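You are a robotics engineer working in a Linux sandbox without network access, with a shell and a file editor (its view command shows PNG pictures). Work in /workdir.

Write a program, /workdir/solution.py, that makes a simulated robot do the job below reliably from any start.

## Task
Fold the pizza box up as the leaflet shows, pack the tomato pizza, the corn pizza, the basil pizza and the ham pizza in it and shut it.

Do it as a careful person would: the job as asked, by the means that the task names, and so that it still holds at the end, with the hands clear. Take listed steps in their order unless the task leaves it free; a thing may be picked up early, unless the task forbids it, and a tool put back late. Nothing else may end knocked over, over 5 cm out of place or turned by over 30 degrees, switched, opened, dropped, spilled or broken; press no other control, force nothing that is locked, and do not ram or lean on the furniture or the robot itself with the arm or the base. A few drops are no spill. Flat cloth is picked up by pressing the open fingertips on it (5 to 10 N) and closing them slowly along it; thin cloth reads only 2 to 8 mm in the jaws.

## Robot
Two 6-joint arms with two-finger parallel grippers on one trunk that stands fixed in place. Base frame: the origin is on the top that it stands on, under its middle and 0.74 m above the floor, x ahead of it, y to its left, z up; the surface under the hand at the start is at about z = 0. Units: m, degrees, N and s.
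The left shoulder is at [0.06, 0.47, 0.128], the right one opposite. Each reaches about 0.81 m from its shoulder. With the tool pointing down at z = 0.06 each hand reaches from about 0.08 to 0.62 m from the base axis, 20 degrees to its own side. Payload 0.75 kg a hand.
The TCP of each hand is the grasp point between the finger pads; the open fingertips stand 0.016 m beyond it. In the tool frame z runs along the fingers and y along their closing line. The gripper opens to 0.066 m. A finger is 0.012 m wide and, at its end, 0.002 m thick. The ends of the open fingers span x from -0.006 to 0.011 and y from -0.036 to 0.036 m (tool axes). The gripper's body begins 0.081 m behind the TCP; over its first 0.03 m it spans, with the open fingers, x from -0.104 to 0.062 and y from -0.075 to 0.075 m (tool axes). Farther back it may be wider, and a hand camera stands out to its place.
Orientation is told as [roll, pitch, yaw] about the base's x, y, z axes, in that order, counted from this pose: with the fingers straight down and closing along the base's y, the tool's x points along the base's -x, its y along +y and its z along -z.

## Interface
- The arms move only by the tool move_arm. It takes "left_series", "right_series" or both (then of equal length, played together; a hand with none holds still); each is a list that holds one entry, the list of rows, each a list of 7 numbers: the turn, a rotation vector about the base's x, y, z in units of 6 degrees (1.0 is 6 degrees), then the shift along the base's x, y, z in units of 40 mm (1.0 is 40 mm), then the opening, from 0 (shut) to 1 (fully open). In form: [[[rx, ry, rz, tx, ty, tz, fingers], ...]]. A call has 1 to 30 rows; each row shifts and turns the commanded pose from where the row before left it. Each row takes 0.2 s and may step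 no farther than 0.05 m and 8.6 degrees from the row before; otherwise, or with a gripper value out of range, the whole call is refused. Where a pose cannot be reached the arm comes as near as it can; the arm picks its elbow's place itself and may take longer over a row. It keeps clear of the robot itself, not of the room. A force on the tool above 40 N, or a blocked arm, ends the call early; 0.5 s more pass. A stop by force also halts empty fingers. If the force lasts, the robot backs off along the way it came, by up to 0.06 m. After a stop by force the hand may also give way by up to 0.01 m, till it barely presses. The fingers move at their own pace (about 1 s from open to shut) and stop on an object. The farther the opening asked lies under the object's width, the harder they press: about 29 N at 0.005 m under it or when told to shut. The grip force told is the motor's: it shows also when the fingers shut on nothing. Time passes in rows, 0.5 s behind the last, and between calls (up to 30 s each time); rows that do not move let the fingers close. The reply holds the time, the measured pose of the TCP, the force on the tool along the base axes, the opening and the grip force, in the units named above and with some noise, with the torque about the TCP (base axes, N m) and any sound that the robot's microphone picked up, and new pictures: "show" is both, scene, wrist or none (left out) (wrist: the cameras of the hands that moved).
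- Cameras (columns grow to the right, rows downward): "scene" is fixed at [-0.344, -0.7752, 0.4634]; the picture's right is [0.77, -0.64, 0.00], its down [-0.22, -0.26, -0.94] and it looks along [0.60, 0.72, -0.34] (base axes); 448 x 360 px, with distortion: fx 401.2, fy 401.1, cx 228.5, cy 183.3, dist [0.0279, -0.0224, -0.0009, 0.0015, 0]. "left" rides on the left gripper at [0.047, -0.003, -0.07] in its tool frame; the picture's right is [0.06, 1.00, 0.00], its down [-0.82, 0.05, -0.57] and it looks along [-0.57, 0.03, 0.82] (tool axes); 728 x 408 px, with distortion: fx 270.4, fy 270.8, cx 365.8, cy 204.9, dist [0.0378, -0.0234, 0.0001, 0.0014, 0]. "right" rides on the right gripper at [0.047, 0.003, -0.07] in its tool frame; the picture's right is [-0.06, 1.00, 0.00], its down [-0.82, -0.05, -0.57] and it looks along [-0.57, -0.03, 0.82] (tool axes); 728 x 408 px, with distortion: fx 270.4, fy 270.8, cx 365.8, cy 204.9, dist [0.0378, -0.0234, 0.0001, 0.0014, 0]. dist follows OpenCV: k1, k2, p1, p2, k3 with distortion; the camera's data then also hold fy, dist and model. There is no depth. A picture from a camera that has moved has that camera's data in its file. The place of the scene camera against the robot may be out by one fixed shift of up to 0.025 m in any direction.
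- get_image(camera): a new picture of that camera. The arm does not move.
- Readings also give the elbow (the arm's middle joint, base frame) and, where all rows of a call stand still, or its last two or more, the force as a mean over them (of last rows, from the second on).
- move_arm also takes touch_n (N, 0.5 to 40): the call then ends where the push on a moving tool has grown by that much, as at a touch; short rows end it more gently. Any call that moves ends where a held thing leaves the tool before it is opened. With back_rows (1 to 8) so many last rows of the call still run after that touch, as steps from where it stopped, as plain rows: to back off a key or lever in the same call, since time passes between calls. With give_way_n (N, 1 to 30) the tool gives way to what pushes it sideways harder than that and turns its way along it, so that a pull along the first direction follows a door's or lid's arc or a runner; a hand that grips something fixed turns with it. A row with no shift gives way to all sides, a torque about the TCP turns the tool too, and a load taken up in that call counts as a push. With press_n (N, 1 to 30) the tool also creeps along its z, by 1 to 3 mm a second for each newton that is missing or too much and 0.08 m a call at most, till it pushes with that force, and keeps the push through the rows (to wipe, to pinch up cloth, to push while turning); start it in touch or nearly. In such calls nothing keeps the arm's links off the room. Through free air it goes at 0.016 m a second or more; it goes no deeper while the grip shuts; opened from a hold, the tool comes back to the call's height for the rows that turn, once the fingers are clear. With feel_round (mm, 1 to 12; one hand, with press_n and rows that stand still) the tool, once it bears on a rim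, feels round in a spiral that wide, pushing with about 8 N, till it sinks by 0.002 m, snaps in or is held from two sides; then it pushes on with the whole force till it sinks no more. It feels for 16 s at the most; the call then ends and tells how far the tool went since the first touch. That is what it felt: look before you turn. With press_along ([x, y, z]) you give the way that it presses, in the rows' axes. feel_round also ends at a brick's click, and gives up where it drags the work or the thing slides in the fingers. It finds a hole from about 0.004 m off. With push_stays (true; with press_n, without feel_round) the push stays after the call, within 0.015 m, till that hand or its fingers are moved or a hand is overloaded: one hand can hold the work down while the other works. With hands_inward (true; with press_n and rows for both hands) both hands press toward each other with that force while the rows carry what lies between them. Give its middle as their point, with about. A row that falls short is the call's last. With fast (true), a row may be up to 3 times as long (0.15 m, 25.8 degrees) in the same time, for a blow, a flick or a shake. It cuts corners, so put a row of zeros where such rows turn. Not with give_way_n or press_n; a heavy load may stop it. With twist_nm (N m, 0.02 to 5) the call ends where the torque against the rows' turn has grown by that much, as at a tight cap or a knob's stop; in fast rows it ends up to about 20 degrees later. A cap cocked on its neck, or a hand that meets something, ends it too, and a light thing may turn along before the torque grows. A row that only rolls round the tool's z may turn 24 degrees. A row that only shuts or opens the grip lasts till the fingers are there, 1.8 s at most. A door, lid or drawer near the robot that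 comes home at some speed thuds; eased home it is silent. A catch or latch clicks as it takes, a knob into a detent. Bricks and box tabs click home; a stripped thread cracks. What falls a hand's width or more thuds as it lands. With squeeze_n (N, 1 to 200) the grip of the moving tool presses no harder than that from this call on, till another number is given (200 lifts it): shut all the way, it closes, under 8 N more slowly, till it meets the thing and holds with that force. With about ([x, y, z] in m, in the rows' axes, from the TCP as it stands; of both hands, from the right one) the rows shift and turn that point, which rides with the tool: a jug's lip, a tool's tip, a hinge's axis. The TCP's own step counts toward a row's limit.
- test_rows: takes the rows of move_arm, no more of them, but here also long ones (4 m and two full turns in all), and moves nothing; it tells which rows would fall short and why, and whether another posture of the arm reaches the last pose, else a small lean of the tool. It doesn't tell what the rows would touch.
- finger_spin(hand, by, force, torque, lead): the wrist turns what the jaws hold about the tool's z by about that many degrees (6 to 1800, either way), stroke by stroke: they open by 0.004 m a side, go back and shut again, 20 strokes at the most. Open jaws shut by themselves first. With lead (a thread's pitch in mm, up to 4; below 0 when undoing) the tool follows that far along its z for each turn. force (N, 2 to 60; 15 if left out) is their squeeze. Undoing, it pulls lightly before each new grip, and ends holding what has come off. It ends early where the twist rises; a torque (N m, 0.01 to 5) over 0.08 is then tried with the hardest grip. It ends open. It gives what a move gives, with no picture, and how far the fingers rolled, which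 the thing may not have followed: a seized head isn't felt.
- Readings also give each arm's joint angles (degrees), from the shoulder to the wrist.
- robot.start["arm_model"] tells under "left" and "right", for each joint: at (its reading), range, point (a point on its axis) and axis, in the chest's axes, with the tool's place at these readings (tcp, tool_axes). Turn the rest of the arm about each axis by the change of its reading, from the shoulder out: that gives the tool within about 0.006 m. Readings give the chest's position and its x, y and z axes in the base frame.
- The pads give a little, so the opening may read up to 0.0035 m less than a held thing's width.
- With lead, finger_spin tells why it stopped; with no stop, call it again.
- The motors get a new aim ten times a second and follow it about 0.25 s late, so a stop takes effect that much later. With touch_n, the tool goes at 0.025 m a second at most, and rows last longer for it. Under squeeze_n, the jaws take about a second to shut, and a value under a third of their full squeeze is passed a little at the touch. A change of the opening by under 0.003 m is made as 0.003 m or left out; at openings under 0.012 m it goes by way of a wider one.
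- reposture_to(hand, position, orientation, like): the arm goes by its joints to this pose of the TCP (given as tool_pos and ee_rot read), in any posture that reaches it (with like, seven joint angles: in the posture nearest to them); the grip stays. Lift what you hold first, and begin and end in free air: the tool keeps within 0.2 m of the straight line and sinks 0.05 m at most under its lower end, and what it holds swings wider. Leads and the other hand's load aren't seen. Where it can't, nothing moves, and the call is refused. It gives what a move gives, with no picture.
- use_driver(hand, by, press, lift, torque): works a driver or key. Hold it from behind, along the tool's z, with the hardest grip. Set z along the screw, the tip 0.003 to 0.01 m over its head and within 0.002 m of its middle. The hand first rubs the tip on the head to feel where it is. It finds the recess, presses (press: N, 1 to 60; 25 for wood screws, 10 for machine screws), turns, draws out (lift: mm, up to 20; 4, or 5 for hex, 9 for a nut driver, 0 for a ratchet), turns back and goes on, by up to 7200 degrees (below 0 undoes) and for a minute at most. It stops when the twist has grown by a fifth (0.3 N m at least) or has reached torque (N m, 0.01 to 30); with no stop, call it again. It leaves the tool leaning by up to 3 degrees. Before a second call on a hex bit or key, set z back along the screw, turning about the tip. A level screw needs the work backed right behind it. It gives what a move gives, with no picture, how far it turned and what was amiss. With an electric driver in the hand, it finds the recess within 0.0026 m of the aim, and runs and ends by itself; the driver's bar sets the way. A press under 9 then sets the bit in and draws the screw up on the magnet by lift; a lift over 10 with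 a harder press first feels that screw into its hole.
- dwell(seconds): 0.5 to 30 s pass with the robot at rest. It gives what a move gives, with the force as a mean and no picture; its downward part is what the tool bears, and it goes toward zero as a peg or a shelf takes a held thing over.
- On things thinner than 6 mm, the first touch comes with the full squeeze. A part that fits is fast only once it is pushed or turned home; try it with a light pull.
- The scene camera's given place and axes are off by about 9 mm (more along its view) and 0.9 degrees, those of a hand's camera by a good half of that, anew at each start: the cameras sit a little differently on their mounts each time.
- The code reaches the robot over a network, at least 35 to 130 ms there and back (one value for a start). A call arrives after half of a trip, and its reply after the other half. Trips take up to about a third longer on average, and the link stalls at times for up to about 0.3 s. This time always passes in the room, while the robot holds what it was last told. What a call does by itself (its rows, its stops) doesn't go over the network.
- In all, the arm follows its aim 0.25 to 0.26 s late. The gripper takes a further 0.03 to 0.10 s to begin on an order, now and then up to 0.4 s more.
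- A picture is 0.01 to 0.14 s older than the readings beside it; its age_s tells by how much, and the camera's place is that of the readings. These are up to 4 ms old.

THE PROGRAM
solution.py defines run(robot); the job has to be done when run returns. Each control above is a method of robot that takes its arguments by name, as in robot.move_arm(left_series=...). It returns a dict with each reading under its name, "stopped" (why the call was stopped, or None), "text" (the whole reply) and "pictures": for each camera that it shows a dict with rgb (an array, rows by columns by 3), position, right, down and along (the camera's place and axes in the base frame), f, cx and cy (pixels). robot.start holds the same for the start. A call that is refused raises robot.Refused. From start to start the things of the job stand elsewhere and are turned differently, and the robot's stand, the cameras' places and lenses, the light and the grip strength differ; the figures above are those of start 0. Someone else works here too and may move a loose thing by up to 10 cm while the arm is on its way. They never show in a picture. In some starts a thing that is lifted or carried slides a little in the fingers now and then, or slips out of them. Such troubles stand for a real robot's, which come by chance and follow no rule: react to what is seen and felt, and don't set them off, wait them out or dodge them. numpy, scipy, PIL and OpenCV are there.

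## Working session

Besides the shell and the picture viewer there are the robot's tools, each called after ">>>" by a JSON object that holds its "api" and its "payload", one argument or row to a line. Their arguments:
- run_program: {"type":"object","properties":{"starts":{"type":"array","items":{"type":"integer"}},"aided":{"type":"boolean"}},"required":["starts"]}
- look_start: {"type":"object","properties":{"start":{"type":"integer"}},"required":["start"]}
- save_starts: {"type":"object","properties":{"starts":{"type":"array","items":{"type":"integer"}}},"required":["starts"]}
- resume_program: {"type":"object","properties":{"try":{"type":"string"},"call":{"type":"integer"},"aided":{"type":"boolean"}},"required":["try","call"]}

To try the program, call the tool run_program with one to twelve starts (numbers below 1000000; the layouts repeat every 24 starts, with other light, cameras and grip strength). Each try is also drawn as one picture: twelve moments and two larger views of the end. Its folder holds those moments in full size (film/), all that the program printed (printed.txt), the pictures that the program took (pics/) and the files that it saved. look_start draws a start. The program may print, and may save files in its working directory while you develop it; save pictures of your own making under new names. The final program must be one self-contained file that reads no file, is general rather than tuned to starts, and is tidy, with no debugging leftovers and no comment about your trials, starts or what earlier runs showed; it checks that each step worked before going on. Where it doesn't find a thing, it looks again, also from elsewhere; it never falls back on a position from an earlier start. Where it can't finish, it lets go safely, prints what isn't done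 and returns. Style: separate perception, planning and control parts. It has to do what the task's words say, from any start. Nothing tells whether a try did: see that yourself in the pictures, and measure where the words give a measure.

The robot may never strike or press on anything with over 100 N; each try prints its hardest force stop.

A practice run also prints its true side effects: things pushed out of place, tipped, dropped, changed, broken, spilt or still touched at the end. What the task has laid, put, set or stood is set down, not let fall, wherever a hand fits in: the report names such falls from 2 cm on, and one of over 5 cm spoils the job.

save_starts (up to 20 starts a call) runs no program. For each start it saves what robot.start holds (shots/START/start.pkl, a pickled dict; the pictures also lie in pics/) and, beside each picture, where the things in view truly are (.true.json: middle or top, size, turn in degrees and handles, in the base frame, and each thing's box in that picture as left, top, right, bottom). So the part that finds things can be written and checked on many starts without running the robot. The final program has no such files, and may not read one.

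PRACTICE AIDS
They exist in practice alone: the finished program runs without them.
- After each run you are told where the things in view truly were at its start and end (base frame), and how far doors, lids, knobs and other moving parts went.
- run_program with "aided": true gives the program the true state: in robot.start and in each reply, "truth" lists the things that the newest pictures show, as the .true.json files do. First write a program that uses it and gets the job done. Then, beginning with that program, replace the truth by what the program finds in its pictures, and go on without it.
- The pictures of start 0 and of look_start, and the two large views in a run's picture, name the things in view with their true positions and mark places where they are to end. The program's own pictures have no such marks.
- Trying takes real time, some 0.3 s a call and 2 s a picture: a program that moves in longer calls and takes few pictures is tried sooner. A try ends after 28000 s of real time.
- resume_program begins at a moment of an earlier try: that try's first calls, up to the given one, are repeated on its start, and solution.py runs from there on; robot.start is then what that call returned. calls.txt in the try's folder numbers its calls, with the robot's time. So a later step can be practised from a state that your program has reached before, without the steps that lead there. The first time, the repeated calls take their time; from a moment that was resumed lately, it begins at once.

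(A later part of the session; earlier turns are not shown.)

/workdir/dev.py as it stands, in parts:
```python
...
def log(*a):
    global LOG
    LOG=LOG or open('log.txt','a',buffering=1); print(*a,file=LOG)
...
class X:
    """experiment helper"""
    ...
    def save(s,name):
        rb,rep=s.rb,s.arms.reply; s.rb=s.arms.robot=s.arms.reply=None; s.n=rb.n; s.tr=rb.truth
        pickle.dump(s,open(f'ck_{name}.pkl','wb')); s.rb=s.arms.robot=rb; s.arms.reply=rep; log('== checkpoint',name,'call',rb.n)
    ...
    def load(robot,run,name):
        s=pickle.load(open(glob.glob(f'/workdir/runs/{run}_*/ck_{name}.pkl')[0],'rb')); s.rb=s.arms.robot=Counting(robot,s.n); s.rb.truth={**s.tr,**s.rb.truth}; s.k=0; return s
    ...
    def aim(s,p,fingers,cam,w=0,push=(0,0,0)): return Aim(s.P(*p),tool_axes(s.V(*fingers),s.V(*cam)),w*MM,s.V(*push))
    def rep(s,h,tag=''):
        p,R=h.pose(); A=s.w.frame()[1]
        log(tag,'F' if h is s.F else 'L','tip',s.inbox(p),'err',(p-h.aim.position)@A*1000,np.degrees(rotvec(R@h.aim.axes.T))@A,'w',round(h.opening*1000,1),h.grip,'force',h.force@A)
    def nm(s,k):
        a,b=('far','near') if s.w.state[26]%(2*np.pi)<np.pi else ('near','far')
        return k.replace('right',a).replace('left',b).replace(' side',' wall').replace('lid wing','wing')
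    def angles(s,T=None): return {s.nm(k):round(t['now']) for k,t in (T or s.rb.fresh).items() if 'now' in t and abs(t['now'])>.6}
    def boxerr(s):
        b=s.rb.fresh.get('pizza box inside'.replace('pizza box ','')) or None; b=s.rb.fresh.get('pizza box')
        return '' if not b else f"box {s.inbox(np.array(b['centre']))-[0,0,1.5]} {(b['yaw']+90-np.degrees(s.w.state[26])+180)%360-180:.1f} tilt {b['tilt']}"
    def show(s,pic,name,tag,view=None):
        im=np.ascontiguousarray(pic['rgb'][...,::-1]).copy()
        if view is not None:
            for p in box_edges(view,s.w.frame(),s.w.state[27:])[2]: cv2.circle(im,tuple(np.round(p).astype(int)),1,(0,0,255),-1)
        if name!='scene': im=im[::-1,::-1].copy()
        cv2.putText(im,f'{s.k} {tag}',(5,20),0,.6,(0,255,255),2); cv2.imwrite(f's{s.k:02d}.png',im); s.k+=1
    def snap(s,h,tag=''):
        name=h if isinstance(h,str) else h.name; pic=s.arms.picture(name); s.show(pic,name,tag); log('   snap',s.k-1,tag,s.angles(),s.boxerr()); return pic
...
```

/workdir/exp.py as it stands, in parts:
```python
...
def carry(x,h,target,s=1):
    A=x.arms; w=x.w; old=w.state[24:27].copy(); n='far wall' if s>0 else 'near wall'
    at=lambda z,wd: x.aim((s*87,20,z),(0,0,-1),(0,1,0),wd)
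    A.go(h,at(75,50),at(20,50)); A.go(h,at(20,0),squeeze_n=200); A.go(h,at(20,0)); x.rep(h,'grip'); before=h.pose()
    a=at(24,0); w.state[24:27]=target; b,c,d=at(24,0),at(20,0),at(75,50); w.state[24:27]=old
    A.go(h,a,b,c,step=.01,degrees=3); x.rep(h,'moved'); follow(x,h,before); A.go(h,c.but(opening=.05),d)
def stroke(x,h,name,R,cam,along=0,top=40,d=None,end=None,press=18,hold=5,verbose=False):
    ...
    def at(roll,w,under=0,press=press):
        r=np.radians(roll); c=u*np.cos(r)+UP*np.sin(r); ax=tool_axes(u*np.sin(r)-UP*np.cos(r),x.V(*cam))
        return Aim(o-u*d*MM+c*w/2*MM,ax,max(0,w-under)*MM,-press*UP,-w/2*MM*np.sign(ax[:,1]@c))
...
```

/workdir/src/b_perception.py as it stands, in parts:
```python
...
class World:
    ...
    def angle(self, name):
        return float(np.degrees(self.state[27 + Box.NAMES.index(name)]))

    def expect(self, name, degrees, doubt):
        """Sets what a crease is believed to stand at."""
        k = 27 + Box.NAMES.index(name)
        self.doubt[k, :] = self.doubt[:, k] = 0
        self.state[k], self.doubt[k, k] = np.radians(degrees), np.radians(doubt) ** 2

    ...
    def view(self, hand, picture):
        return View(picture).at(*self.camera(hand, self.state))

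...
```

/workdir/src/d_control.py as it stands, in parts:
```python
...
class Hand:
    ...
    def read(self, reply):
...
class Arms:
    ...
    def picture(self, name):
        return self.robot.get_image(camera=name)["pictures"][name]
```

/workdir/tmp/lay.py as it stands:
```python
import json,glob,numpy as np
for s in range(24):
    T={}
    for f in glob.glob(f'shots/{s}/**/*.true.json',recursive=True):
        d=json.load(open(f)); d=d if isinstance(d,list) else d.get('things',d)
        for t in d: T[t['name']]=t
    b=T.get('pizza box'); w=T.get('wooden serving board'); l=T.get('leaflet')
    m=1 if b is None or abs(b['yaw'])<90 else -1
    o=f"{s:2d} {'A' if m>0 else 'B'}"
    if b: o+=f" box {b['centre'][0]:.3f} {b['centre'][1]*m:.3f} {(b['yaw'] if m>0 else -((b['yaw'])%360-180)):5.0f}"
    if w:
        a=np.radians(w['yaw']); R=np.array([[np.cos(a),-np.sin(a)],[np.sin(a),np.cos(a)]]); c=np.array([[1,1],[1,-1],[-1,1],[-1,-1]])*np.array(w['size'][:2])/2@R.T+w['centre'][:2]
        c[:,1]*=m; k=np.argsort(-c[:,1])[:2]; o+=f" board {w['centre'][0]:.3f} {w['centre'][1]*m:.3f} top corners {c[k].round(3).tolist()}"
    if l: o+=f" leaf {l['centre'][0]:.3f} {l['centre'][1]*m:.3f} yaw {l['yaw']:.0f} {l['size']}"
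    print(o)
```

```bash
cd /workdir && cat src/d_control.py dev.py exp.py solution.py mont.py
```

```text
# =============================================================== control

class Aim:
    """A place for the fingertips: pose, opening, and a push that acts lever along the closing line."""

    def __init__(self, position, axes, opening, push=(0, 0, 0), lever=0.0):
        self.position = np.array(position, float)
        self.axes = axes
        self.opening = opening
        self.push = np.array(push, float)
        self.lever = lever

    def but(self, **changes):
        return Aim(**{**vars(self), **changes})

    def shifted(self, shift):
        return self.but(position=self.position + shift)

    def toward(self, other, share):
        mix = lambda a, b: a + (b - a) * share
        return Aim(mix(self.position, other.position), rot(rotvec(other.axes @ self.axes.T) * share) @ self.axes,
                   mix(self.opening, other.opening), mix(self.push, other.push), mix(self.lever, other.lever))


class Hand:
    """One arm: its readings, its commanded pose, and the feed-forward for its soft joints."""

    FULL = 0.066
    PLAY = np.radians([0.37, 0.6, 0.5, 0.13, 0.13, 0.28])       # lag that friction causes
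    SAG = np.radians([0.0, 0.16, 0.14, 2.5, 0.7, 0.0])          # per N m of the arm's weight
    STIFFNESS = np.array([100.0, 265.0, 227.0, 20.0, 37.0, 10.4])

    def __init__(self, name, start):
        self.name = name
        self.model = ArmModel(start["arm_model"][name], np.array(start["chest position"]))
        self.mount = None
        self.bias = np.zeros(6)
        self.lean = np.zeros(6)
        self.read(start)
        self.commanded = self.model.chain(self.q)[:2]
        self.accept_pose()

    def read(self, reply):
        get = lambda key: np.array(reply[f"{self.name}_{key}"], float)
        coarse = np.radians(get("joint angles"))[ArmModel.JOINTS]
        self.q, ok = self.model.solve(get("tool_pos"), from_rpy(get("ee_rot")), coarse)
        if not ok or np.abs(self.q - coarse).max() > 0.01:
            self.q = coarse
        self.opening = float(get("gripper_width"))
        self.force = get("wrist_force")
        self.grip = float(get("finger_force"))

    def pose(self):
        return self.model.tip(self.q)

    def accept_pose(self):
        """Takes the place where the hand stands as its aim."""
        self.aim = Aim(*self.pose(), self.opening)
        self.aim_q = self.q.copy()

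    def strain(self, q, aim):
        """How far the joints' command must lie ahead for the aim's push."""
        return self.model.force_torque(q, aim.push, aim.lever) / self.STIFFNESS

    def rows(self, aims):
        """Rows of move_arm for a series of close aims; advances the commanded pose."""
        rows, q, lean, (position, axes) = [], self.aim_q, self.lean, self.commanded
        strain = self.strain(q, self.aim)
        for aim in aims:
            new_q, ok = self.model.reach(aim.position, aim.axes, q)
            if not ok:
                raise Unfinished(f"the {self.name} hand cannot reach {aim.position.round(3)}")
            new_strain = self.strain(new_q, aim)
            lean = np.clip(lean + (new_q - q + 0.3 * (new_strain - strain)) / np.radians(0.15), -1, 1)
            q, strain = new_q, new_strain
            ahead = self.PLAY * lean - self.SAG * self.model.weight_torque(q) + self.bias + strain
            p, m, _, _ = self.model.chain(q + ahead)
            spin, shift = np.degrees(rotvec(m @ axes.T)), p - position
            spin *= min(1.0, 8.5 / (np.linalg.norm(spin) + 1e-9))
            shift *= min(1.0, 0.049 / (np.linalg.norm(shift) + 1e-9))
            position, axes = position + shift, rot(np.radians(spin)) @ axes
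            rows.append([*map(float, spin / 6), *map(float, shift / 0.04),
                         float(np.clip(aim.opening / self.FULL, 0, 1))])
        return rows, (aims[-1], q, lean, (position, axes))

    def commit(self, state):
        self.aim, self.aim_q, self.lean, self.commanded = state


def spaced(start, aims, step, degrees):
    """The way through the aims, cut into rows no longer than step and degrees."""
    series = []
    for aim in aims:
        far = max(np.linalg.norm(aim.position - start.position) / step,
                  np.degrees(np.linalg.norm(rotvec(aim.axes @ start.axes.T))) / degrees,
                  abs(aim.opening - start.opening) / 0.015,
                  np.linalg.norm(aim.push - start.push) / 3)
        count = max(1, int(np.ceil(far - 1e-6)))
        series += [start.toward(aim, (k + 1) / count) for k in range(count)]
        start = aim
    return series


class Arms:
    """Moves the hands and takes their pictures."""

    def __init__(self, robot):
        self.robot = robot
        self.hands = {name: Hand(name, robot.start) for name in ("left", "right")}
        self.reply = robot.start

    def note(self, reply):
        self.reply = reply
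        for hand in self.hands.values():
            hand.read(reply)

    def restart(self, hand, position, axes):
        """Sends a hand to a TCP pose in free air, which makes its commanded pose known."""
        self.note(self.robot.reposture_to(hand=hand.name, position=[float(v) for v in position],
                                          orientation=[float(v) for v in to_rpy(axes)]))
        hand.commanded = (np.array(position, float), axes)
        hand.accept_pose()

    def move(self, ways, step=0.03, degrees=6.5, **options):
        """Takes each hand of {hand: [aims]} through its aims, the hands together."""
        series = {hand: spaced(hand.aim, aims, step, degrees) for hand, aims in ways.items()}
        count = max(map(len, series.values()))
        for first in range(0, count, 30):
            rows, states = {}, {}
            for hand, aims in series.items():
                aims = (aims + aims[-1:] * count)[first:min(first + 30, count)]
                part, states[hand] = hand.rows(aims)
                rows[f"{hand.name}_series"] = [part]
            self.note(self.robot.move_arm(**rows, **options))
            for hand, state in states.items():
                hand.commit(state)
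            if self.reply["stopped"]:
                raise Unfinished(self.reply["stopped"])

    def go(self, hand, *aims, **options):
        self.move({hand: list(aims)}, **options)

    def settle(self, hand, within=1.5 * MM, tries=3):
        """Corrects a hand in free air by its readings."""
        for _ in range(tries):
            if np.linalg.norm(hand.pose()[0] - hand.aim.position) < within:
                break
            hand.bias += np.clip(hand.aim_q - hand.q, -0.015, 0.015)
            self.go(hand, hand.aim)

    def picture(self, name):
        return self.robot.get_image(camera=name)["pictures"][name]
"""development harness (not part of the solution)"""
import pickle,glob,os,sys,time
for _f in sorted(glob.glob('/workdir/src/*.py')): exec(compile(open(_f).read(),_f,'exec'))
np.set_printoptions(suppress=True,linewidth=200,precision=1)
LOG=None
def log(*a):
    global LOG
    LOG=LOG or open('log.txt','a',buffering=1); print(*a,file=LOG)
class Counting:
    def __init__(s,robot,n=0): s.r=robot; s.n=n; s.start=robot.start; s.Refused=robot.Refused; s.truth={}; s.fresh={}; s.see(robot.start)
    def see(s,r):
        if r.get('pictures'):
            s.fresh={t['name'].replace('pizza box ',''):t for t in r.get('truth') or []}; s.truth.update(s.fresh)
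    def __getattr__(s,k):
        def f(**kw):
            r=getattr(s.r,k)(**kw); s.n+=1; s.see(r)
            odd=[l for l in r['text'].split('\n') if not l.startswith(('left_','right_','time','chest','left joints','right joints','taken'))]
            if odd: log('  [call %d]'%s.n,' | '.join(odd)[:300])
            return r
        return f
class X:
    """experiment helper"""
    def __init__(s,robot):
        s.rb=Counting(robot); s.arms=Arms(s.rb); s.w=World(s.arms.hands); s.k=0
    def save(s,name):
        rb,rep=s.rb,s.arms.reply; s.rb=s.arms.robot=s.arms.reply=None; s.n=rb.n; s.tr=rb.truth
        pickle.dump(s,open(f'ck_{name}.pkl','wb')); s.rb=s.arms.robot=rb; s.arms.reply=rep; log('== checkpoint',name,'call',rb.n)
    @staticmethod
    def load(robot,run,name):
        s=pickle.load(open(glob.glob(f'/workdir/runs/{run}_*/ck_{name}.pkl')[0],'rb')); s.rb=s.arms.robot=Counting(robot,s.n); s.rb.truth={**s.tr,**s.rb.truth}; s.k=0; return s
    def P(s,x,y,z): o,A=s.w.frame(); return o+A@np.array([x,y,z])*MM
    def V(s,x,y,z): return s.w.frame()[1]@np.array([x,y,z],float)
    def inbox(s,p): o,A=s.w.frame(); return (p-o)@A*1000
    def aim(s,p,fingers,cam,w=0,push=(0,0,0)): return Aim(s.P(*p),tool_axes(s.V(*fingers),s.V(*cam)),w*MM,s.V(*push))
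    def rep(s,h,tag=''):
        p,R=h.pose(); A=s.w.frame()[1]
        log(tag,'F' if h is s.F else 'L','tip',s.inbox(p),'err',(p-h.aim.position)@A*1000,np.degrees(rotvec(R@h.aim.axes.T))@A,'w',round(h.opening*1000,1),h.grip,'force',h.force@A)
    def nm(s,k):
        a,b=('far','near') if s.w.state[26]%(2*np.pi)<np.pi else ('near','far')
        return k.replace('right',a).replace('left',b).replace(' side',' wall').replace('lid wing','wing')
    def angles(s,T=None): return {s.nm(k):round(t['now']) for k,t in (T or s.rb.fresh).items() if 'now' in t and abs(t['now'])>.6}
    def boxerr(s):
        b=s.rb.fresh.get('pizza box inside'.replace('pizza box ','')) or None; b=s.rb.fresh.get('pizza box')
        return '' if not b else f"box {s.inbox(np.array(b['centre']))-[0,0,1.5]} {(b['yaw']+90-np.degrees(s.w.state[26])+180)%360-180:.1f} tilt {b['tilt']}"
    def show(s,pic,name,tag,view=None):
        im=np.ascontiguousarray(pic['rgb'][...,::-1]).copy()
        if view is not None:
            for p in box_edges(view,s.w.frame(),s.w.state[27:])[2]: cv2.circle(im,tuple(np.round(p).astype(int)),1,(0,0,255),-1)
        if name!='scene': im=im[::-1,::-1].copy()
        cv2.putText(im,f'{s.k} {tag}',(5,20),0,.6,(0,255,255),2); cv2.imwrite(f's{s.k:02d}.png',im); s.k+=1
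    def snap(s,h,tag=''):
        name=h if isinstance(h,str) else h.name; pic=s.arms.picture(name); s.show(pic,name,tag); log('   snap',s.k-1,tag,s.angles(),s.boxerr()); return pic
    def truthbox(s):
        b=s.rb.truth['pizza box']; s.w.state[24:27]=[*b['centre'][:2],np.radians(b['yaw']+90)]
    def look(s,h,tag='look',**k):
        pic=s.arms.picture(h.name); pickle.dump((s.w,h,pic,s.angles(),k),open(f'look{s.k:02d}.pkl','wb')); t=time.time(); r=s.w.observe(h,pic,**k); t=time.time()-t
        for g in s.arms.hands.values(): g.aim=g.aim.but(position=g.model.tip(g.aim_q)[0],axes=g.model.tip(g.aim_q)[1])
        s.show(pic,h.name,tag,s.w.view(h,pic)); T=s.angles()
        log('   look',s.k-1,tag,r and f'{r[0].sum()}/{r[1].sum()}',s.w.state[24:26]*1000,round(np.degrees(s.w.state[26])-90,1),s.boxerr(),{n:(round(s.w.angle(n)),T.get(n)) for n in Box.NAMES if abs(s.w.angle(n))>1 or n in T}); return r
    def setup(s):
        s.truthbox(); s.w.loosen(.002,.6); m=np.sign(np.sin(s.w.state[26])); H=s.arms.hands; s.m=m
        s.L,s.F=(H['left'],H['right']) if m>0 else (H['right'],H['left'])
        for h in (s.L,s.F):
            sg=1 if h.name=='left' else -1; R=from_rpy([0,20,-65*sg]); s.arms.restart(h,[0.2,0.26*sg,0.2],R); shots=[]
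            for w in (.033,.066):
                s.arms.go(h,h.aim.but(opening=w)); s.arms.go(h,h.aim); pic=s.arms.picture(h.name); v=View(pic); p,R=h.pose()
                shots.append((v.at((v.position-p)@R,R.T@v.axes) if not shots else v.at(shots[0][0].position,shots[0][0].axes),h.opening))
            h.mount,q=fit_mount(shots); log('mount',h.mount[0]*1000,q)
        for h,sg in ((s.L,1),(s.F,-1)):
            h.home=h.aim
            for k,(p,f,c) in enumerate((((0,130,170),(0,.25,-1),(0,1,0)),((-10,100,120),(.1,0,-1),(-1,1,0)),((10,100,110),(-.2,0,-1),(1,.6,0)))):
                s.arms.go(h,s.aim((p[0],p[1]*sg,p[2]),(f[0],f[1]*sg,f[2]),(c[0],c[1]*sg,0),66)); s.look(h,reach=30 if k==0 else 15)
            s.arms.go(h,h.home)
        log(np.degrees(s.w.state[[0,1,2,3,4,5,12,13,14,15,16,17]]))
"""experimental steps (not part of the solution)"""
from dev import *
def follow(x,h,before):
    p0,R0=before; p1,R1=h.pose(); w=x.w; dy=rotvec(R1@R0.T)[2]; w.state[24:26]=(p1+rot(UP*dy)@(np.r_[w.state[24:26],0]-p0))[:2]; w.state[26]+=dy; w.loosen(.004,2)
def drag(x,h,shift):
    A=x.arms; a=x.aim((0,20,3),(0,0,-1),(0,1,0),66); A.go(h,a.shifted(UP*.06),a.shifted(UP*.01)); A.go(h,a,a.but(push=-7*UP),step=.006)
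    before=h.pose(); b=a.shifted(shift); A.go(h,b.but(push=-7*UP),b,step=.008); follow(x,h,before)
    A.go(h,b.shifted(UP*.015),step=.008); A.go(h,b.shifted(UP*.07))
def carry(x,h,target,s=1):
    A=x.arms; w=x.w; old=w.state[24:27].copy(); n='far wall' if s>0 else 'near wall'
    at=lambda z,wd: x.aim((s*87,20,z),(0,0,-1),(0,1,0),wd)
    A.go(h,at(75,50),at(20,50)); A.go(h,at(20,0),squeeze_n=200); A.go(h,at(20,0)); x.rep(h,'grip'); before=h.pose()
    a=at(24,0); w.state[24:27]=target; b,c,d=at(24,0),at(20,0),at(75,50); w.state[24:27]=old
    A.go(h,a,b,c,step=.01,degrees=3); x.rep(h,'moved'); follow(x,h,before); A.go(h,c.but(opening=.05),d)
def stroke(x,h,name,R,cam,along=0,top=40,d=None,end=None,press=18,hold=5,verbose=False):
    A=x.arms; _,mid,out,_=Box.PANELS[name]; u=x.V(*out,0); o=x.P(*mid,3)+x.V(*cam)*along*MM; th=np.radians(x.w.angle(name))
    d=d or min(40,60-R*np.cos(th))
    def at(roll,w,under=0,press=press):
        r=np.radians(roll); c=u*np.cos(r)+UP*np.sin(r); ax=tool_axes(u*np.sin(r)-UP*np.cos(r),x.V(*cam))
        return Aim(o-u*d*MM+c*w/2*MM,ax,max(0,w-under)*MM,-press*UP,-w/2*MM*np.sign(ax[:,1]@c))
    def rep(t):
        p,Rr=h.pose(); s=Rr[:,1]*np.sign(Rr[:,1]@u)*h.opening/2; f=lambda q: np.array([(q-o)@u,(q-o)@x.V(*cam),q[2]])*1000
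        log('  ',t,'in',f(p-s),'out',f(p+s),'w',round(h.opening*1000,1),h.grip,'Fz',h.force[2],'yaw',round(np.degrees(rotvec(Rr@h.aim.axes.T))[2],1))
    flat=th<.1; r0=-3 if flat else -1; a=at(r0,66,press=0)
    w=d+R*np.cos(th); A.go(h,a.shifted(UP*(.025+R*MM*np.sin(th))),a.shifted(UP*.008)); A.settle(h); A.go(h,at(r0,66,press=2),step=.004); rep('down')
    h.bias*=0
    if flat: A.go(h,at(r0,w-1,press=2),at(r0,w-1,press=2),squeeze_n=9); rep('closed')
    A.go(h,at(r0,w-1 if flat else 66),at(r0,w-1,7),squeeze_n=9)
    if flat: A.go(h,at(0,w-1,7),degrees=.6)
    rep('sq'); rise=R*np.sin(th); roll=r0
    span=lambda r: d*np.cos(np.radians(r))+np.sqrt(max(0,R*R-(rise+d*np.sin(np.radians(r)))**2))
    end=end or d*np.cos(np.radians(top))+3
    for nxt in [*range(10,top,10),top]:
        w=max(end,h.opening*1000+max(-6,span(nxt)-span(roll))); A.go(h,at(nxt,w,min(7,w-end+2)),degrees=3); roll=nxt
        if verbose: rep(nxt)
    for k in range(8):
        w=h.opening*1000
        if w<end+2 or (k and w>last-1.5): break
        last=w; A.go(h,at(top,max(end,w-2),min(7,w-end)))
        if verbose: rep('close')
    rep('top'); x.rb.dwell(seconds=hold); x.snap(h,'top'); w=h.opening*1000
    ex=h.pose(); c=ex[1][:,1]*np.sign(ex[1][:,1]@u); rl=np.degrees(np.arcsin(c[2])); most=rl+np.degrees(np.arccos(np.clip((w-d*np.cos(np.radians(rl)))/R,-1,1)))
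    A.go(h,at(top*.5,66),at(0,66),degrees=5); A.go(h,at(0,66,press=0),at(0,66,press=0).shifted(UP*.07))
    x.w.loosen(.005,2.5); x.w.expect(name,max(0,.66*(most-12)),10); log('   most',round(most))
import sys; sys.path.insert(0,'/workdir')
from exp import *
def run(robot):
    x=X.load(robot,'020','slid'); A=x.arms; F,L=x.F,x.L
    see=lambda s=0: (A.go(L,x.aim((s*50,90,110),(0,0,-1),(0,1,0),66)),x.look(L))
    for s,n in ((1,'far wall'),(-1,'near wall')):
        for k in range(4):
            stroke(x,L,n,50,(0,1,0),20,top=40 if k<2 else 45,verbose=k==2); see(s)
            if x.w.angle(n)>72: break
        else: return
        x.save(n[:3])
        if s>0: carry(x,L,[.2,.115*x.m,np.pi/2*x.m]); see()
import sys,glob,cv2,numpy as np
run=sorted(glob.glob('/workdir/runs/%s*/'%(sys.argv[1] if sys.argv[1]!='-' else '')))[-1]
fs=sorted(glob.glob(run+'s[0-9]*.png'))
if len(sys.argv)>2 and sys.argv[2]!='-': fs=[run+'s%02d.png'%int(k) for k in sys.argv[2].split(',')]
n=int(sys.argv[3]) if len(sys.argv)>3 else 3; W=1560//n; H=W*408//728
ims=[]
for f in fs:
    a=cv2.imread(f); k=min(W/a.shape[1],H/a.shape[0]); a=cv2.resize(a,None,fx=k,fy=k,interpolation=cv2.INTER_AREA); b=np.zeros((H,W,3),np.uint8); b[:a.shape[0],:a.shape[1]]=a[:H,:W]; ims.append(b)
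while len(ims)%n: ims.append(ims[0]*0)
if ims: cv2.imwrite('/workdir/tmp/a.png',np.vstack([np.hstack(ims[i:i+n]) for i in range(0,len(ims),n)]))
print(run); print(open(run+'log.txt').read()[-9000:])
```

```bash
cd /workdir && python3 mont.py - - 3 && ls runs/022_start0 runs/022_start0/film start0/pics && python3 tmp/lay.py && nproc && free -g
```

```text
/workdir/runs/022_start0/
   down in [-10.6  -3.5   6.3] out [55.4 -4.3  3. ] w 66.1 0.0 Fz 1.3 yaw -0.7
   closed in [-9.3 -0.   2.6] out [50.6 -0.2 -0.3] w 60.0 2.1 Fz 10.0 yaw -0.2
   sq in [-8.9  0.1  2.6] out [48.9 -0.2  3.2] w 57.8 7.5 Fz 14.1 yaw -0.3
   top in [-8.2  1.5  2.9] out [-3.7  1.6  6.4] w 5.7 0.2 Fz 28.6 yaw 1.8
   snap 0 top {} box [-1.8 -2.   0.5] -0.4 tilt 0
   most 130
   look 1 look 150/222 [147.4 105.4] 28.6 box [-1.1 -1.   0.5] -0.6 tilt 0 {'far wall': (1, None)}
   down in [-9.1 -4.2  7.1] out [56.5 -4.3  3.6] w 65.7 0.1 Fz 1.3 yaw -0.1
   closed in [-9.   1.2  2.9] out [51.   1.  -0.2] w 60.0 0.2 Fz 2.7 yaw -0.3
   sq in [-8.6  1.1  2.6] out [49.9  0.7  3. ] w 58.5 7.8 Fz 11.5 yaw -0.3
   top in [-9.   1.9  3.1] out [-4.2  2.1  6.8] w 6.1 0.0 Fz 23.5 yaw 2.1
   snap 2 top {'far wall': 3} box [-1.9 -0.5  0.5] -0.6 tilt 0
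   most 130
   look 3 look 145/220 [147.6 105.3] 28.8 box [-1.2 -0.8  0.5] -0.8 tilt 0 {'far wall': (4, 3)}
   down in [-9.9 -3.2  5.5] out [55.7 -3.6  2.2] w 65.7 0.0 Fz 1.2 yaw -0.3
   closed in [-9.6  1.1  2.9] out [50.7  0.6 -0. ] w 60.4 0.3 Fz 4.4 yaw -0.4
   sq in [-8.9  1.5  2.7] out [50.   1.   2.9] w 58.9 7.2 Fz 12.2 yaw -0.5
   10 in [-8.3  1.5  2.7] out [48.2  1.5 12.9] w 57.4 7.3 Fz 13.7 yaw 0.1
   20 in [-8.3  1.7  2.8] out [44.6  1.9 21.7] w 56.2 8.4 Fz 20.5 yaw 0.2
   30 in [-7.5  1.1  3. ] out [40.   2.1 29.4] w 54.3 7.1 Fz 23.7 yaw 1.3
   40 in [-6.6  0.7  3. ] out [34.4  2.3 35.6] w 52.4 6.9 Fz 25.7 yaw 2.0
   45 in [-6.3  0.5  3.4] out [31.5  2.2 38.7] w 51.7 7.6 Fz 27.5 yaw 2.0
   close in [-6.2  0.5  3.4] out [31.4  2.2 38.8] w 51.7 6.4 Fz 29.1 yaw 2.0
   top in [-6.2  0.5  3.4] out [31.4  2.2 38.8] w 51.7 6.4 Fz 29.1 yaw 2.0
   snap 4 top {'far wall': 54} box [-2.5 -1.2  0.5] 0.2 tilt 0
   most 71
   look 5 look 73/196 [146.8 104.1] 29.1 box [-0.7  0.3  0.5] -0.1 tilt 0 {'far wall': (114, 29)}
== checkpoint far call 95
grip L tip [89.3 24.2 17.9] err [ 2.3  4.2 -2.1] [0.3 0.  0.1] w 0.0 21.9 force [-0.7 -0.2  1.9]
moved L tip [138.9 -38.2  20.1] err [1.3 3.  0.1] [0.3 0.  0.2] w 0.0 22.0 force [-0.5  0.9  1.2]
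   look 6 look 8/219 [195.1 117. ] 0.5 box [-69.2 -12.4   0.5] 27.5 tilt 0 {'far wall': (118, 26)}
   down in [-9.9 -5.2  5.6] out [55.8 -5.2  2.3] w 65.7 0.1 Fz 2.0 yaw -0.0
   closed in [-6.7 -4.1  5.1] out [53.3 -4.3  2.3] w 60.0 1.0 Fz 7.6 yaw 0.1
   sq in [ 1.  -2.1  2.3] out [51.9 -2.3  3.2] w 50.9 0.0 Fz 8.7 yaw 0.2
   top in [-1.9 -1.6  3.3] out [ 4.7 -1.3  8.5] w 8.4 0.0 Fz 26.2 yaw -2.3
   snap 7 top {'far wall': 26} box [-64.2 -10.5   0.5] 27.5 tilt 0
   most 128
   look 8 look 10/192 [196.8 114.4] -0.4 box [-60.8  -5.8   0.5] 28.4 tilt 0 {'near wall': (14, None), 'far wall': (123, 26)}
   down in [-10.9   0.4   3.4] out [54.8  0.4  2.3] w 65.7 0.0 Fz 9.2 yaw -0.0
   sq in [-10.4   1.8   2.3] out [50.4  0.9  2.3] w 60.8 2.7 Fz 22.1 yaw 0.8
   top in [-10.6   1.    3.4] out [-1.6  1.2 10.4] w 11.4 0.0 Fz 21.4 yaw -1.4
   snap 9 top {'far wall': 26} box [-60.8  -6.8   0.5] 28.4 tilt 0
   most 125
   look 10 look 23/237 [171.7 126.6] 15.3 box [-40.   -7.3   0.5] 12.7 tilt 0 {'near wall': (27, None), 'far wall': (118, 26)}
   down in [-13.9  -1.6   4.3] out [52.2 -1.8  3.4] w 66.1 0.0 Fz -0.2 yaw 0.1
   sq in [-11.4  -0.2   2.5] out [46.  -0.8  2.6] w 57.4 3.9 Fz 15.2 yaw 0.6
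   10 in [-11.2  -0.    2.6] out [36.7  0.3 10.9] w 48.6 0.2 Fz 7.9 yaw -0.3
   20 in [-11.9   1.4   2.8] out [26.8  2.1 16.3] w 41.0 0.1 Fz 17.5 yaw -1.0
   30 in [-11.9   1.3   3.2] out [15.8  2.2 18.2] w 31.5 0.1 Fz 18.4 yaw -1.5
   40 in [-12.1   1.1   3.6] out [ 4.1  1.8 16.1] w 20.5 0.0 Fz 21.3 yaw -1.9
   45 in [-12.2   1.1   3.6] out [-5.8  1.4  9.5] w 8.7 0.1 Fz 22.8 yaw -2.0
   top in [-12.2   1.1   3.6] out [-5.8  1.4  9.5] w 8.7 0.1 Fz 22.8 yaw -2.0
   snap 11 top {'far wall': 26} box [-39.5  -5.4   0.5] 12.7 tilt 0
   most 136
   look 12 look 24/246 [167.8 125.7] 12.9 box [-35.3  -7.    0.5] 15.1 tilt 0 {'near wall': (22, None), 'far wall': (120, 26)}
   down in [-11.8  -4.    6.8] out [53.6 -4.1  5.7] w 65.4 0.2 Fz 0.1 yaw 0.1
   sq in [-7.6 -0.2  2.1] out [50.5 -0.9  2.2] w 58.1 3.5 Fz 15.4 yaw 0.7
   top in [-9.2  1.5  3.5] out [-3.3  1.7  8.9] w 8.0 0.1 Fz 23.4 yaw -1.9
   snap 13 top {'far wall': 26} box [-33.8  -5.3   0.5] 15.1 tilt 0
   most 135
   look 14 look 17/184 [166.4 126.1] 11.1 box [-32.4  -7.    0.5] 16.9 tilt 0 {'near wall': (3, None), 'far wall': (120, 26)}

runs/022_start0:
calls.txt
ck_far.pkl
film
film.png
log.txt
look01.pkl
look03.pkl
look05.pkl
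look06.pkl
look08.pkl
look10.pkl
look12.pkl
look14.pkl
pics
printed.txt
s00.png
s01.png
s02.png
s03.png
s04.png
s05.png
s06.png
s07.png
s08.png
s09.png
s10.png
s11.png
s12.png
s13.png
s14.png
solution.py

runs/022_start0/film:
00_48s.png
01_61s.png
02_83s.png
03_96s.png
04_112s.png
05_125s.png
06_148s.png
07_165s.png
08_189s.png
09_214s.png
10_255s.png
11_273s.png

start0/pics:
000_left.json
000_left.png
000_right.json
000_right.png
000_scene.json
000_scene.png
 0 A box 0.188 0.071    29 board 0.165 -0.247 top corners [[0.262, -0.154], [0.062, -0.161]] leaf 0.462 0.102 yaw -88 [0.42, 0.193, 0.265]
 1 B box 0.183 0.065    11 board 0.048 -0.250 top corners [[-0.045, -0.153], [0.154, -0.167]]
 2 B box 0.205 0.076    -6 board 0.067 -0.224 top corners [[0.019, -0.098], [0.197, -0.189]]
 3 A box 0.203 0.104    10 board 0.194 -0.215 top corners [[0.291, -0.122], [0.091, -0.129]] leaf 0.474 0.061 yaw -84 [0.42, 0.193, 0.265]
 4 A box 0.194 0.102    -3 board 0.171 -0.239 top corners [[0.259, -0.137], [0.061, -0.162]]
 5 A box 0.181 0.065    -3 leaf 0.444 0.071 yaw -86 [0.42, 0.193, 0.265]
 6 B box 0.182 0.094    29 board 0.086 -0.242 top corners [[0.056, -0.111], [0.22, -0.226]]
 7 A box 0.174 0.129     6 board 0.195 -0.245 top corners [[0.276, -0.138], [0.08, -0.176]] leaf 0.466 0.115 yaw -80 [0.42, 0.193, 0.265]
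 8 B box 0.188 0.023    -4
 9 A box 0.211 0.094     5 board 0.176 -0.247 top corners [[0.083, -0.15], [0.282, -0.164]] leaf 0.453 0.115 yaw -86 [0.42, 0.193, 0.265]
10 B box 0.209 0.129    16 board 0.219 -0.240 top corners [[0.28, -0.12], [0.093, -0.192]]
11 B box 0.158 0.061    -0 board 0.164 -0.257 top corners [[0.072, -0.159], [0.271, -0.176]]
12 B box 0.195 0.087    20 board 0.147 -0.264 top corners [[0.234, -0.161], [0.035, -0.189]]
13 B box 0.181 0.107    -6 board 0.136 -0.246 top corners [[0.069, -0.13], [0.259, -0.191]]
14 A box 0.166 0.123    -1 board 0.129 -0.243 top corners [[0.041, -0.141], [0.239, -0.166]] leaf 0.489 0.089 yaw -89 [0.42, 0.193, 0.265]
15 A box 0.210 0.125     0 board 0.206 -0.231 top corners [[0.287, -0.124], [0.091, -0.162]] leaf 0.472 0.074 yaw -88 [0.42, 0.193, 0.265]
16 A box 0.173 0.124   -19 board 0.132 -0.238 top corners [[0.205, -0.125], [0.012, -0.177]] leaf 0.445 0.125 yaw -102 [0.42, 0.193, 0.265]
17 A box 0.158 0.129    -9 board 0.214 -0.243 top corners [[0.269, -0.12], [0.086, -0.201]] leaf 0.436 0.240 yaw -92 [0.42, 0.193, 0.265]
18 A box 0.179 0.073     9 board 0.088 -0.259 top corners [[0.138, -0.134], [-0.041, -0.222]] leaf 0.485 0.183 yaw -87 [0.42, 0.193, 0.265]
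19 B box 0.186 0.108    -3
20 B box 0.255 0.041    -8
21 B box 0.191 0.072    -9
22 B box 0.197 0.107     3 board 0.170 -0.235 top corners [[0.075, -0.14], [0.275, -0.15]]
23 B box 0.160 0.071    -1 board 0.124 -0.255 top corners [[0.082, -0.127], [0.256, -0.227]]
2
               total        used        free      shared  buff/cache   available
Mem:               3           0           3           0           0           3
Swap:              0           0           0
```

View /workdir/start0/pics/000_scene.png

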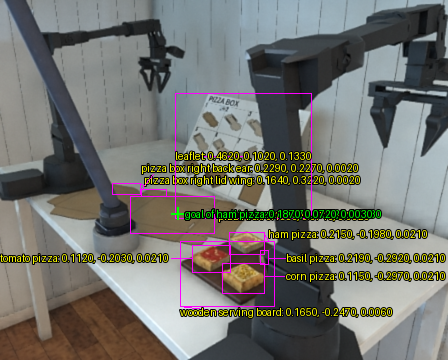

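```bash
cd /workdir && python3 - <<'E'
import json
t=json.load(open('shots/0/pics/000_scene.true.json')) if __import__('os').path.exists('shots/0/pics/000_scene.true.json') else None
for x in t: print({k:v for k,v in x.items() if k not in('box',)})
E
ls runs/004_start0 runs/004_start0/pics runs/005_start0/pics runs/005_start15/pics | head -80
```

```text
runs/004_start0:
calls.txt
film
film.png
out.pkl
pics
printed.txt
solution.py

runs/004_start0/pics:
000_left.json
000_left.png
000_right.json
000_right.png
000_scene.json
000_scene.png
002_left.json
002_left.png
004_left.json
004_left.png
007_left.json
007_left.png
009_left.json
009_left.png
011_left.json
011_left.png
013_left.json
013_left.png
016_left.json
016_left.png
018_left.json
018_left.png
020_left.json
020_left.png
022_left.json
022_left.png
023_left.json
023_left.png
023_scene.json
023_scene.png

runs/005_start0/pics:
000_left.json
000_left.png
000_right.json
000_right.png
000_scene.json
000_scene.png
002_left.json
002_left.png
004_left.json
004_left.png
006_left.json
006_left.png
009_left.json
009_left.png
011_left.json
011_left.png
013_left.json
013_left.png
015_left.json
015_left.png
018_left.json
018_left.png
020_right.json
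020_right.png
022_right.json
022_right.png
025_right.json
025_right.png
027_right.json
027_right.png
029_right.json
029_right.png
031_right.json
031_right.png

runs/005_start15/pics:
000_left.json
000_left.pngTraceback (most recent call last):
  File "<stdin>", line 3, in <module>
AttributeError: 'str' object has no attribute 'items'
```

View /workdir/tmp/a.png

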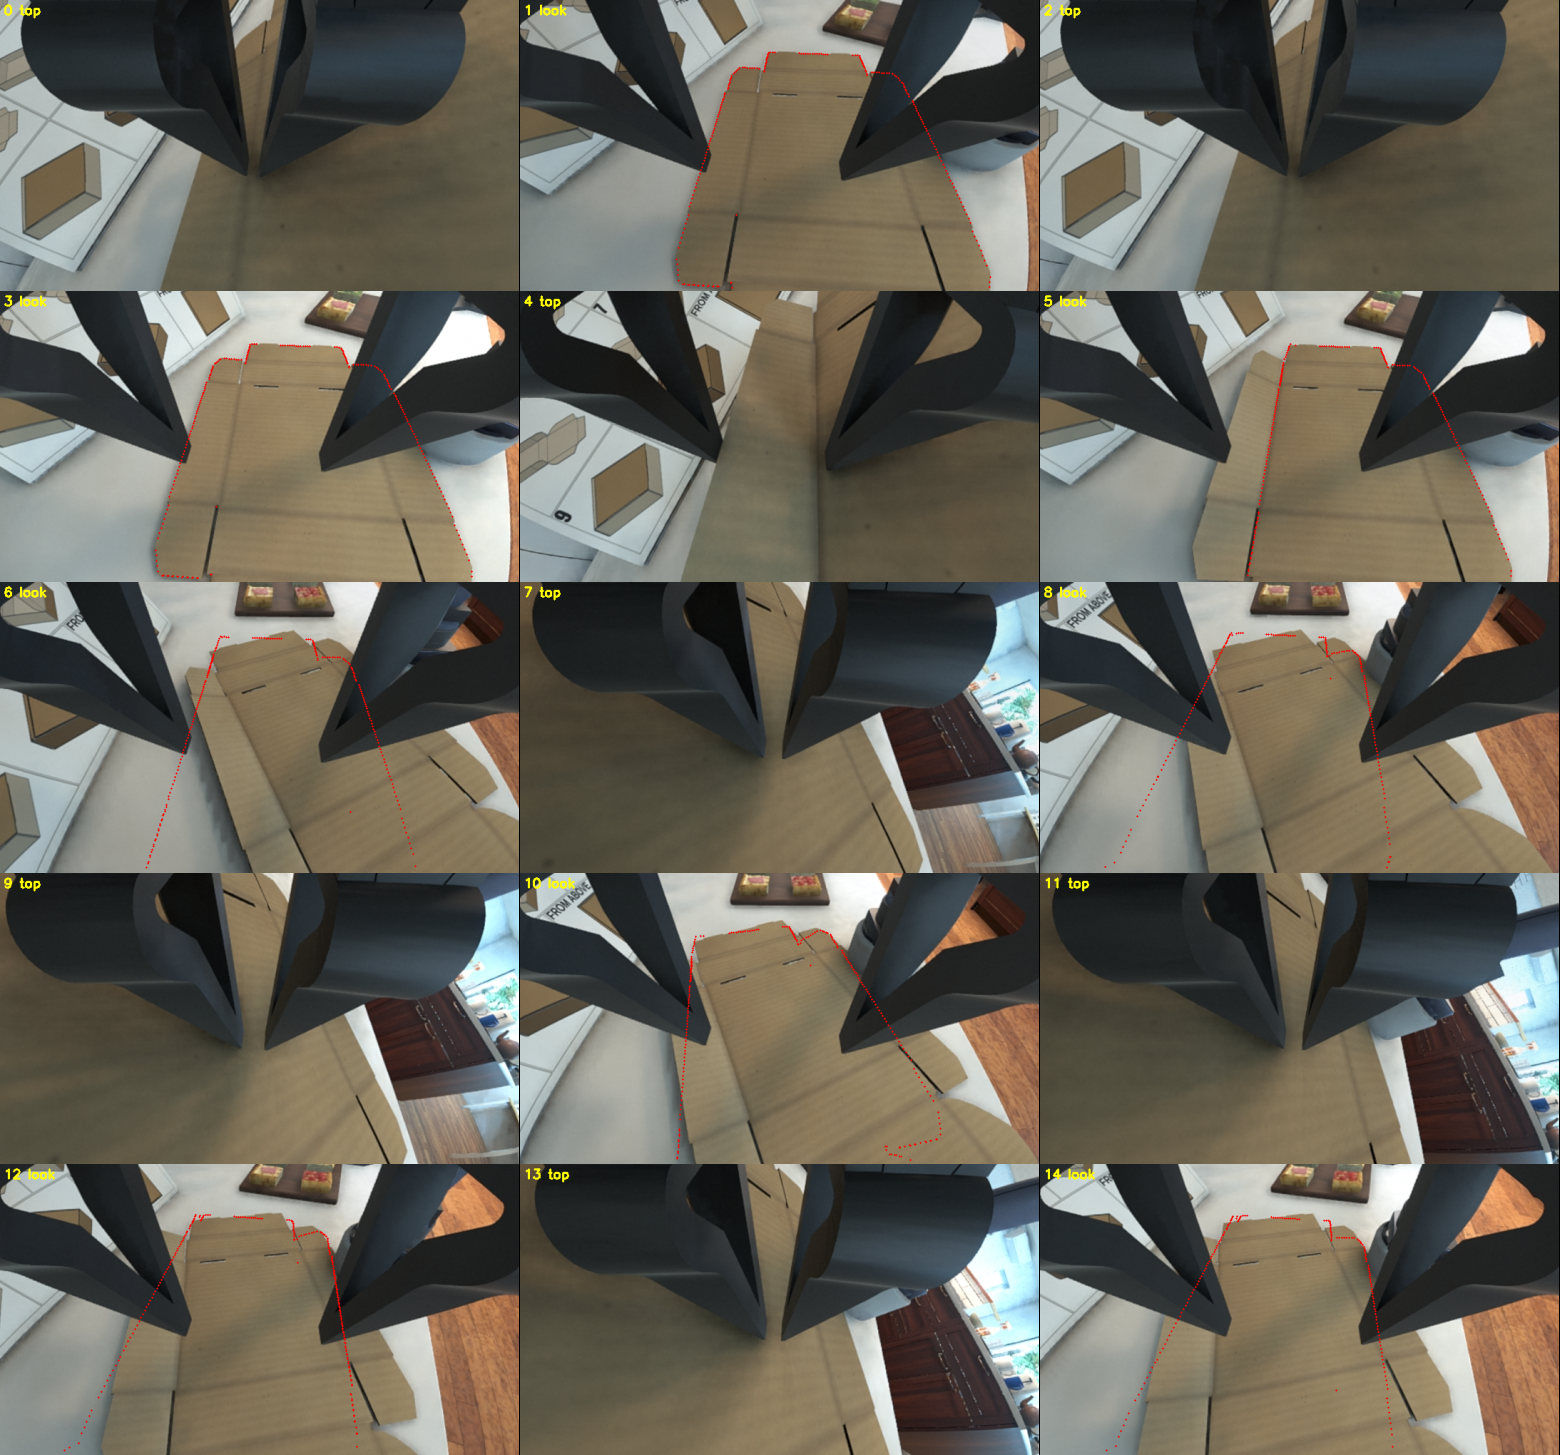

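```bash
cd /workdir && python3 - <<'E'
import json
t=json.load(open('shots/0/pics/000_scene.true.json'))
print(type(t), list(t) if isinstance(t,dict) else '')
for x in (t['things'] if 'things' in t else list(t.values())[-1]): print({k:v for k,v in x.items() if k not in('box',)})
E
cat runs/022_start0/printed.txt | head; ls runs/005_start0/pics/*.true.json 2>/dev/null | head -3
```

```text
<class 'dict'> ['time_s', 'things']
{'name': 'pizza box', 'centre': [0.188, 0.071, 0.002], 'size': [0.173, 0.183, 0.003], 'yaw': 29.0, 'tilt': 0, 'foot_top_z': [0.0, 0.003]}
{'name': 'tomato pizza', 'centre': [0.112, -0.203, 0.021], 'size': [0.056, 0.056, 0.017], 'yaw': -85.0, 'tilt': 0, 'foot_top_z': [0.012, 0.029]}
{'name': 'pizza box inside', 'top': [0.187, 0.072, 0.003], 'size': [0.146, 0.146], 'yaw': 29.0}
{'name': 'corn pizza', 'centre': [0.115, -0.297, 0.021], 'size': [0.056, 0.056, 0.017], 'yaw': -2.0, 'tilt': 0, 'foot_top_z': [0.012, 0.029]}
{'name': 'basil pizza', 'centre': [0.219, -0.292, 0.021], 'size': [0.056, 0.056, 0.017], 'yaw': 94.0, 'tilt': 0, 'foot_top_z': [0.012, 0.029]}
{'name': 'ham pizza', 'centre': [0.215, -0.198, 0.021], 'size': [0.056, 0.056, 0.017], 'yaw': 179.0, 'tilt': 0, 'foot_top_z': [0.012, 0.029]}
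{'name': 'pizza box right lid wing', 'centre': [0.164, 0.322, 0.002], 'handles': [[0.171, 0.339, 0.002]], 'moves': 'turns', 'axis': [0.49, -0.87, 0.0], 'pivot': [0.148, 0.31, 0.002], 'now': 0.0, 'shut_open': [90.0, 0.0]}
{'name': 'wooden serving board', 'centre': [0.165, -0.247, 0.006], 'size': [0.18, 0.2, 0.012], 'yaw': -88.0, 'tilt': 0, 'foot_top_z': [0.0, 0.012]}
{'name': 'pizza box right back ear', 'centre': [0.229, 0.227, 0.002], 'handles': [[0.215, 0.243, 0.002]], 'moves': 'turns', 'axis': [0.87, 0.49, 0.0], 'pivot': [0.243, 0.202, 0.002], 'now': 0.0, 'shut_open': [90.0, 0.0]}
{'name': 'leaflet', 'centre': [0.462, 0.102, 0.133], 'size': [0.42, 0.193, 0.265], 'yaw': -88.0, 'tilt': 0, 'foot_top_z': [0.0, 0.265]}
```

```bash
cd /workdir && python3 - <<'E'
s=open('dev.py').read()
s=s.replace("    def setup(s):","""    def sync(s,h,tag='sync'):
        name=h if isinstance(h,str) else h.name; pic=s.arms.picture(name); before=pickle.dumps((s.w,h,pic)); w=s.w; e=s.boxerr(); T=s.rb.fresh
        b=T.get('pizza box')
        if b: w.state[24:27]=[*b['centre'][:2],w.state[26]+np.radians((b['yaw']+90-np.degrees(w.state[26])+180)%360-180)]
        for k,t in T.items():
            if 'now' in t:
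                if s.nm(k) in Box.NAMES: w.expect(s.nm(k),t['now'],1)
                else: log('??',k)
        if name!='scene': pickle.dump((before,w.state.copy(),[s.nm(k) for k in T]),open(f'sync{s.k:02d}.pkl','wb'))
        s.show(pic,name,tag,None if name=='scene' else w.view(h,pic)); log('   sync',s.k-1,tag,s.angles(),e)
    def setup(s):""")
open('dev.py','w').write(s)
s=open('exp.py').read()
s=s.replace("d=d or min(40,60-R*np.cos(th))","d=d or min(40,61-R*np.cos(th))")
s=s.replace("if flat: A.go(h,at(r0,w-1,press=2),at(r0,w-1,press=2),squeeze_n=9); rep('closed')","if flat: w-=4; A.go(h,at(r0,w,press=2),at(r0,w,press=2),squeeze_n=9); rep('closed')")
s=s.replace("A.go(h,at(r0,w-1 if flat else 66),at(r0,w-1,7),squeeze_n=9)","A.go(h,at(r0,w if flat else 66),at(r0,w-1,7),squeeze_n=9)")
s=s.replace("x.snap(h,'top'); w=","x.sync(h,'top'); w=")
open('exp.py','w').write(s)
E
cat > solution.py <<'E'
import sys; sys.path.insert(0,'/workdir')
from exp import *
def run(robot):
    x=X.load(robot,'020','slid'); A=x.arms; F,L=x.F,x.L
    see=lambda s=0: (A.go(L,x.aim((s*50,90,110),(0,0,-1),(0,1,0),66)),x.sync(L))
    see()
    for s,n in ((1,'far wall'),(-1,'near wall')):
        for k in range(3):
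            stroke(x,L,n,50,(0,1,0),20,top=45,verbose=s>0,hold=6); see(s)
            if x.w.angle(n)>72: break
        else: return
        x.save(n[:3])
        if s>0: carry(x,L,[.2,.115*x.m,np.pi/2*x.m]); see()
E
```

```text
(no output)
```

>>> {"api": "resume_program", "payload": {
  "try": "020_start0",
  "call": 35,
  "aided": true
}}

```text
start 0: the program ran to its end; ended at 260 s after 119 calls; force stops 0; side effects: none; picture: runs/023_start0/film.png
truly, at the start (base frame, m): pizza box middle [0.188, 0.071, 0.002], turned 29.0 degrees; tomato pizza middle [0.112, -0.203, 0.021], turned -85.0 degrees; pizza box inside top [0.187, 0.072, 0.003], turned 29.0 degrees; corn pizza middle [0.115, -0.297, 0.021], turned -2.0 degrees; basil pizza middle [0.219, -0.292, 0.021], turned 94.0 degrees; ham pizza middle [0.215, -0.198, 0.021], turned 179.0 degrees; pizza box right lid wing middle [0.164, 0.322, 0.002], turned to 0.0 degrees (shut 90.0, open 0.0); wooden serving board middle [0.165, -0.247, 0.006], turned -88.0 degrees; pizza box right back ear middle [0.229, 0.227, 0.002], turned to 0.0 degrees (shut 90.0, open 0.0); leaflet middle [0.462, 0.102, 0.133], turned -88.0 degrees
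truly, at the end (base frame, m): pizza box middle [0.2, 0.111, 0.002], turned -1.0 degrees; tomato pizza middle [0.112, -0.203, 0.021], turned -85.0 degrees; pizza box inside top [0.2, 0.112, 0.003], turned -1.0 degrees; corn pizza middle [0.115, -0.297, 0.021], turned -2.0 degrees; basil pizza middle [0.219, -0.292, 0.021], turned 94.0 degrees; ham pizza middle [0.215, -0.198, 0.021], turned 179.0 degrees; pizza box left back ear middle [0.095, 0.229, 0.017], turned to 0.5 degrees (shut 90.0, open 0.0); pizza box back wall middle [0.201, 0.227, 0.002], turned to 0.0 degrees (shut 90.0, open 0.0); pizza box left side middle [0.093, 0.112, 0.017], turned to 36.6 degrees (shut 90.0, open 0.0); pizza box right back ear middle [0.295, 0.226, 0.025], turned to 0.1 degrees (shut 90.0, open 0.0); pizza box lid middle [0.203, 0.339, 0.002], turned to -0.0 degrees (shut 90.0, open 0.0); wooden serving board middle [0.165, -0.247, 0.006], turned -88.0 degrees; pizza box right side middle [0.294, 0.109, 0.026], turned to 72.6 degrees (shut 90.0, open 0.0); pizza box left lid wing middle [0.102, 0.344, 0.002], turned to 0.1 degrees (shut 90.0, open 0.0); pizza box left front ear middle [0.091, -0.005, 0.017], turned to 0.1 degrees (shut 90.0, open 0.0); pizza box front wall middle [0.198, -0.006, 0.002], turned to 0.1 degrees (shut 90.0, open 0.0)
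truly, parts that move: pizza box right lid wing turns from 90 (shut) to 0 (open) degrees: 0 at the start, 0 to 0 on the way, 0 at the end; pizza box right back ear turns from 90 (shut) to 0 (open) degrees: 0 at the start, 0 to 0.1 on the way, 0.1 at the end; pizza box back wall turns from 90 (shut) to 0 (open) degrees: -0 at the start, -0 to 0.4 on the way, 0 at the end; pizza box left back ear turns from 90 (shut) to 0 (open) degrees: 0.1 at the start, 0.1 to 0.5 on the way, 0.5 at the end; pizza box lid turns from 90 (shut) to 0 (open) degrees: 0 at the start, -0.1 to 0 on the way, -0 at the end; pizza box left side turns from 90 (shut) to 0 (open) degrees: 0.1 at the start, 0.1 to 66.3 on the way, 36.6 at the end; pizza box right side turns from 90 (shut) to 0 (open) degrees: 0 at the start, 0 to 125.2 on the way, 72.6 at the end; pizza box left lid wing turns from 90 (shut) to 0 (open) degrees: 0 at the start, 0 to 0.1 on the way, 0.1 at the end
```

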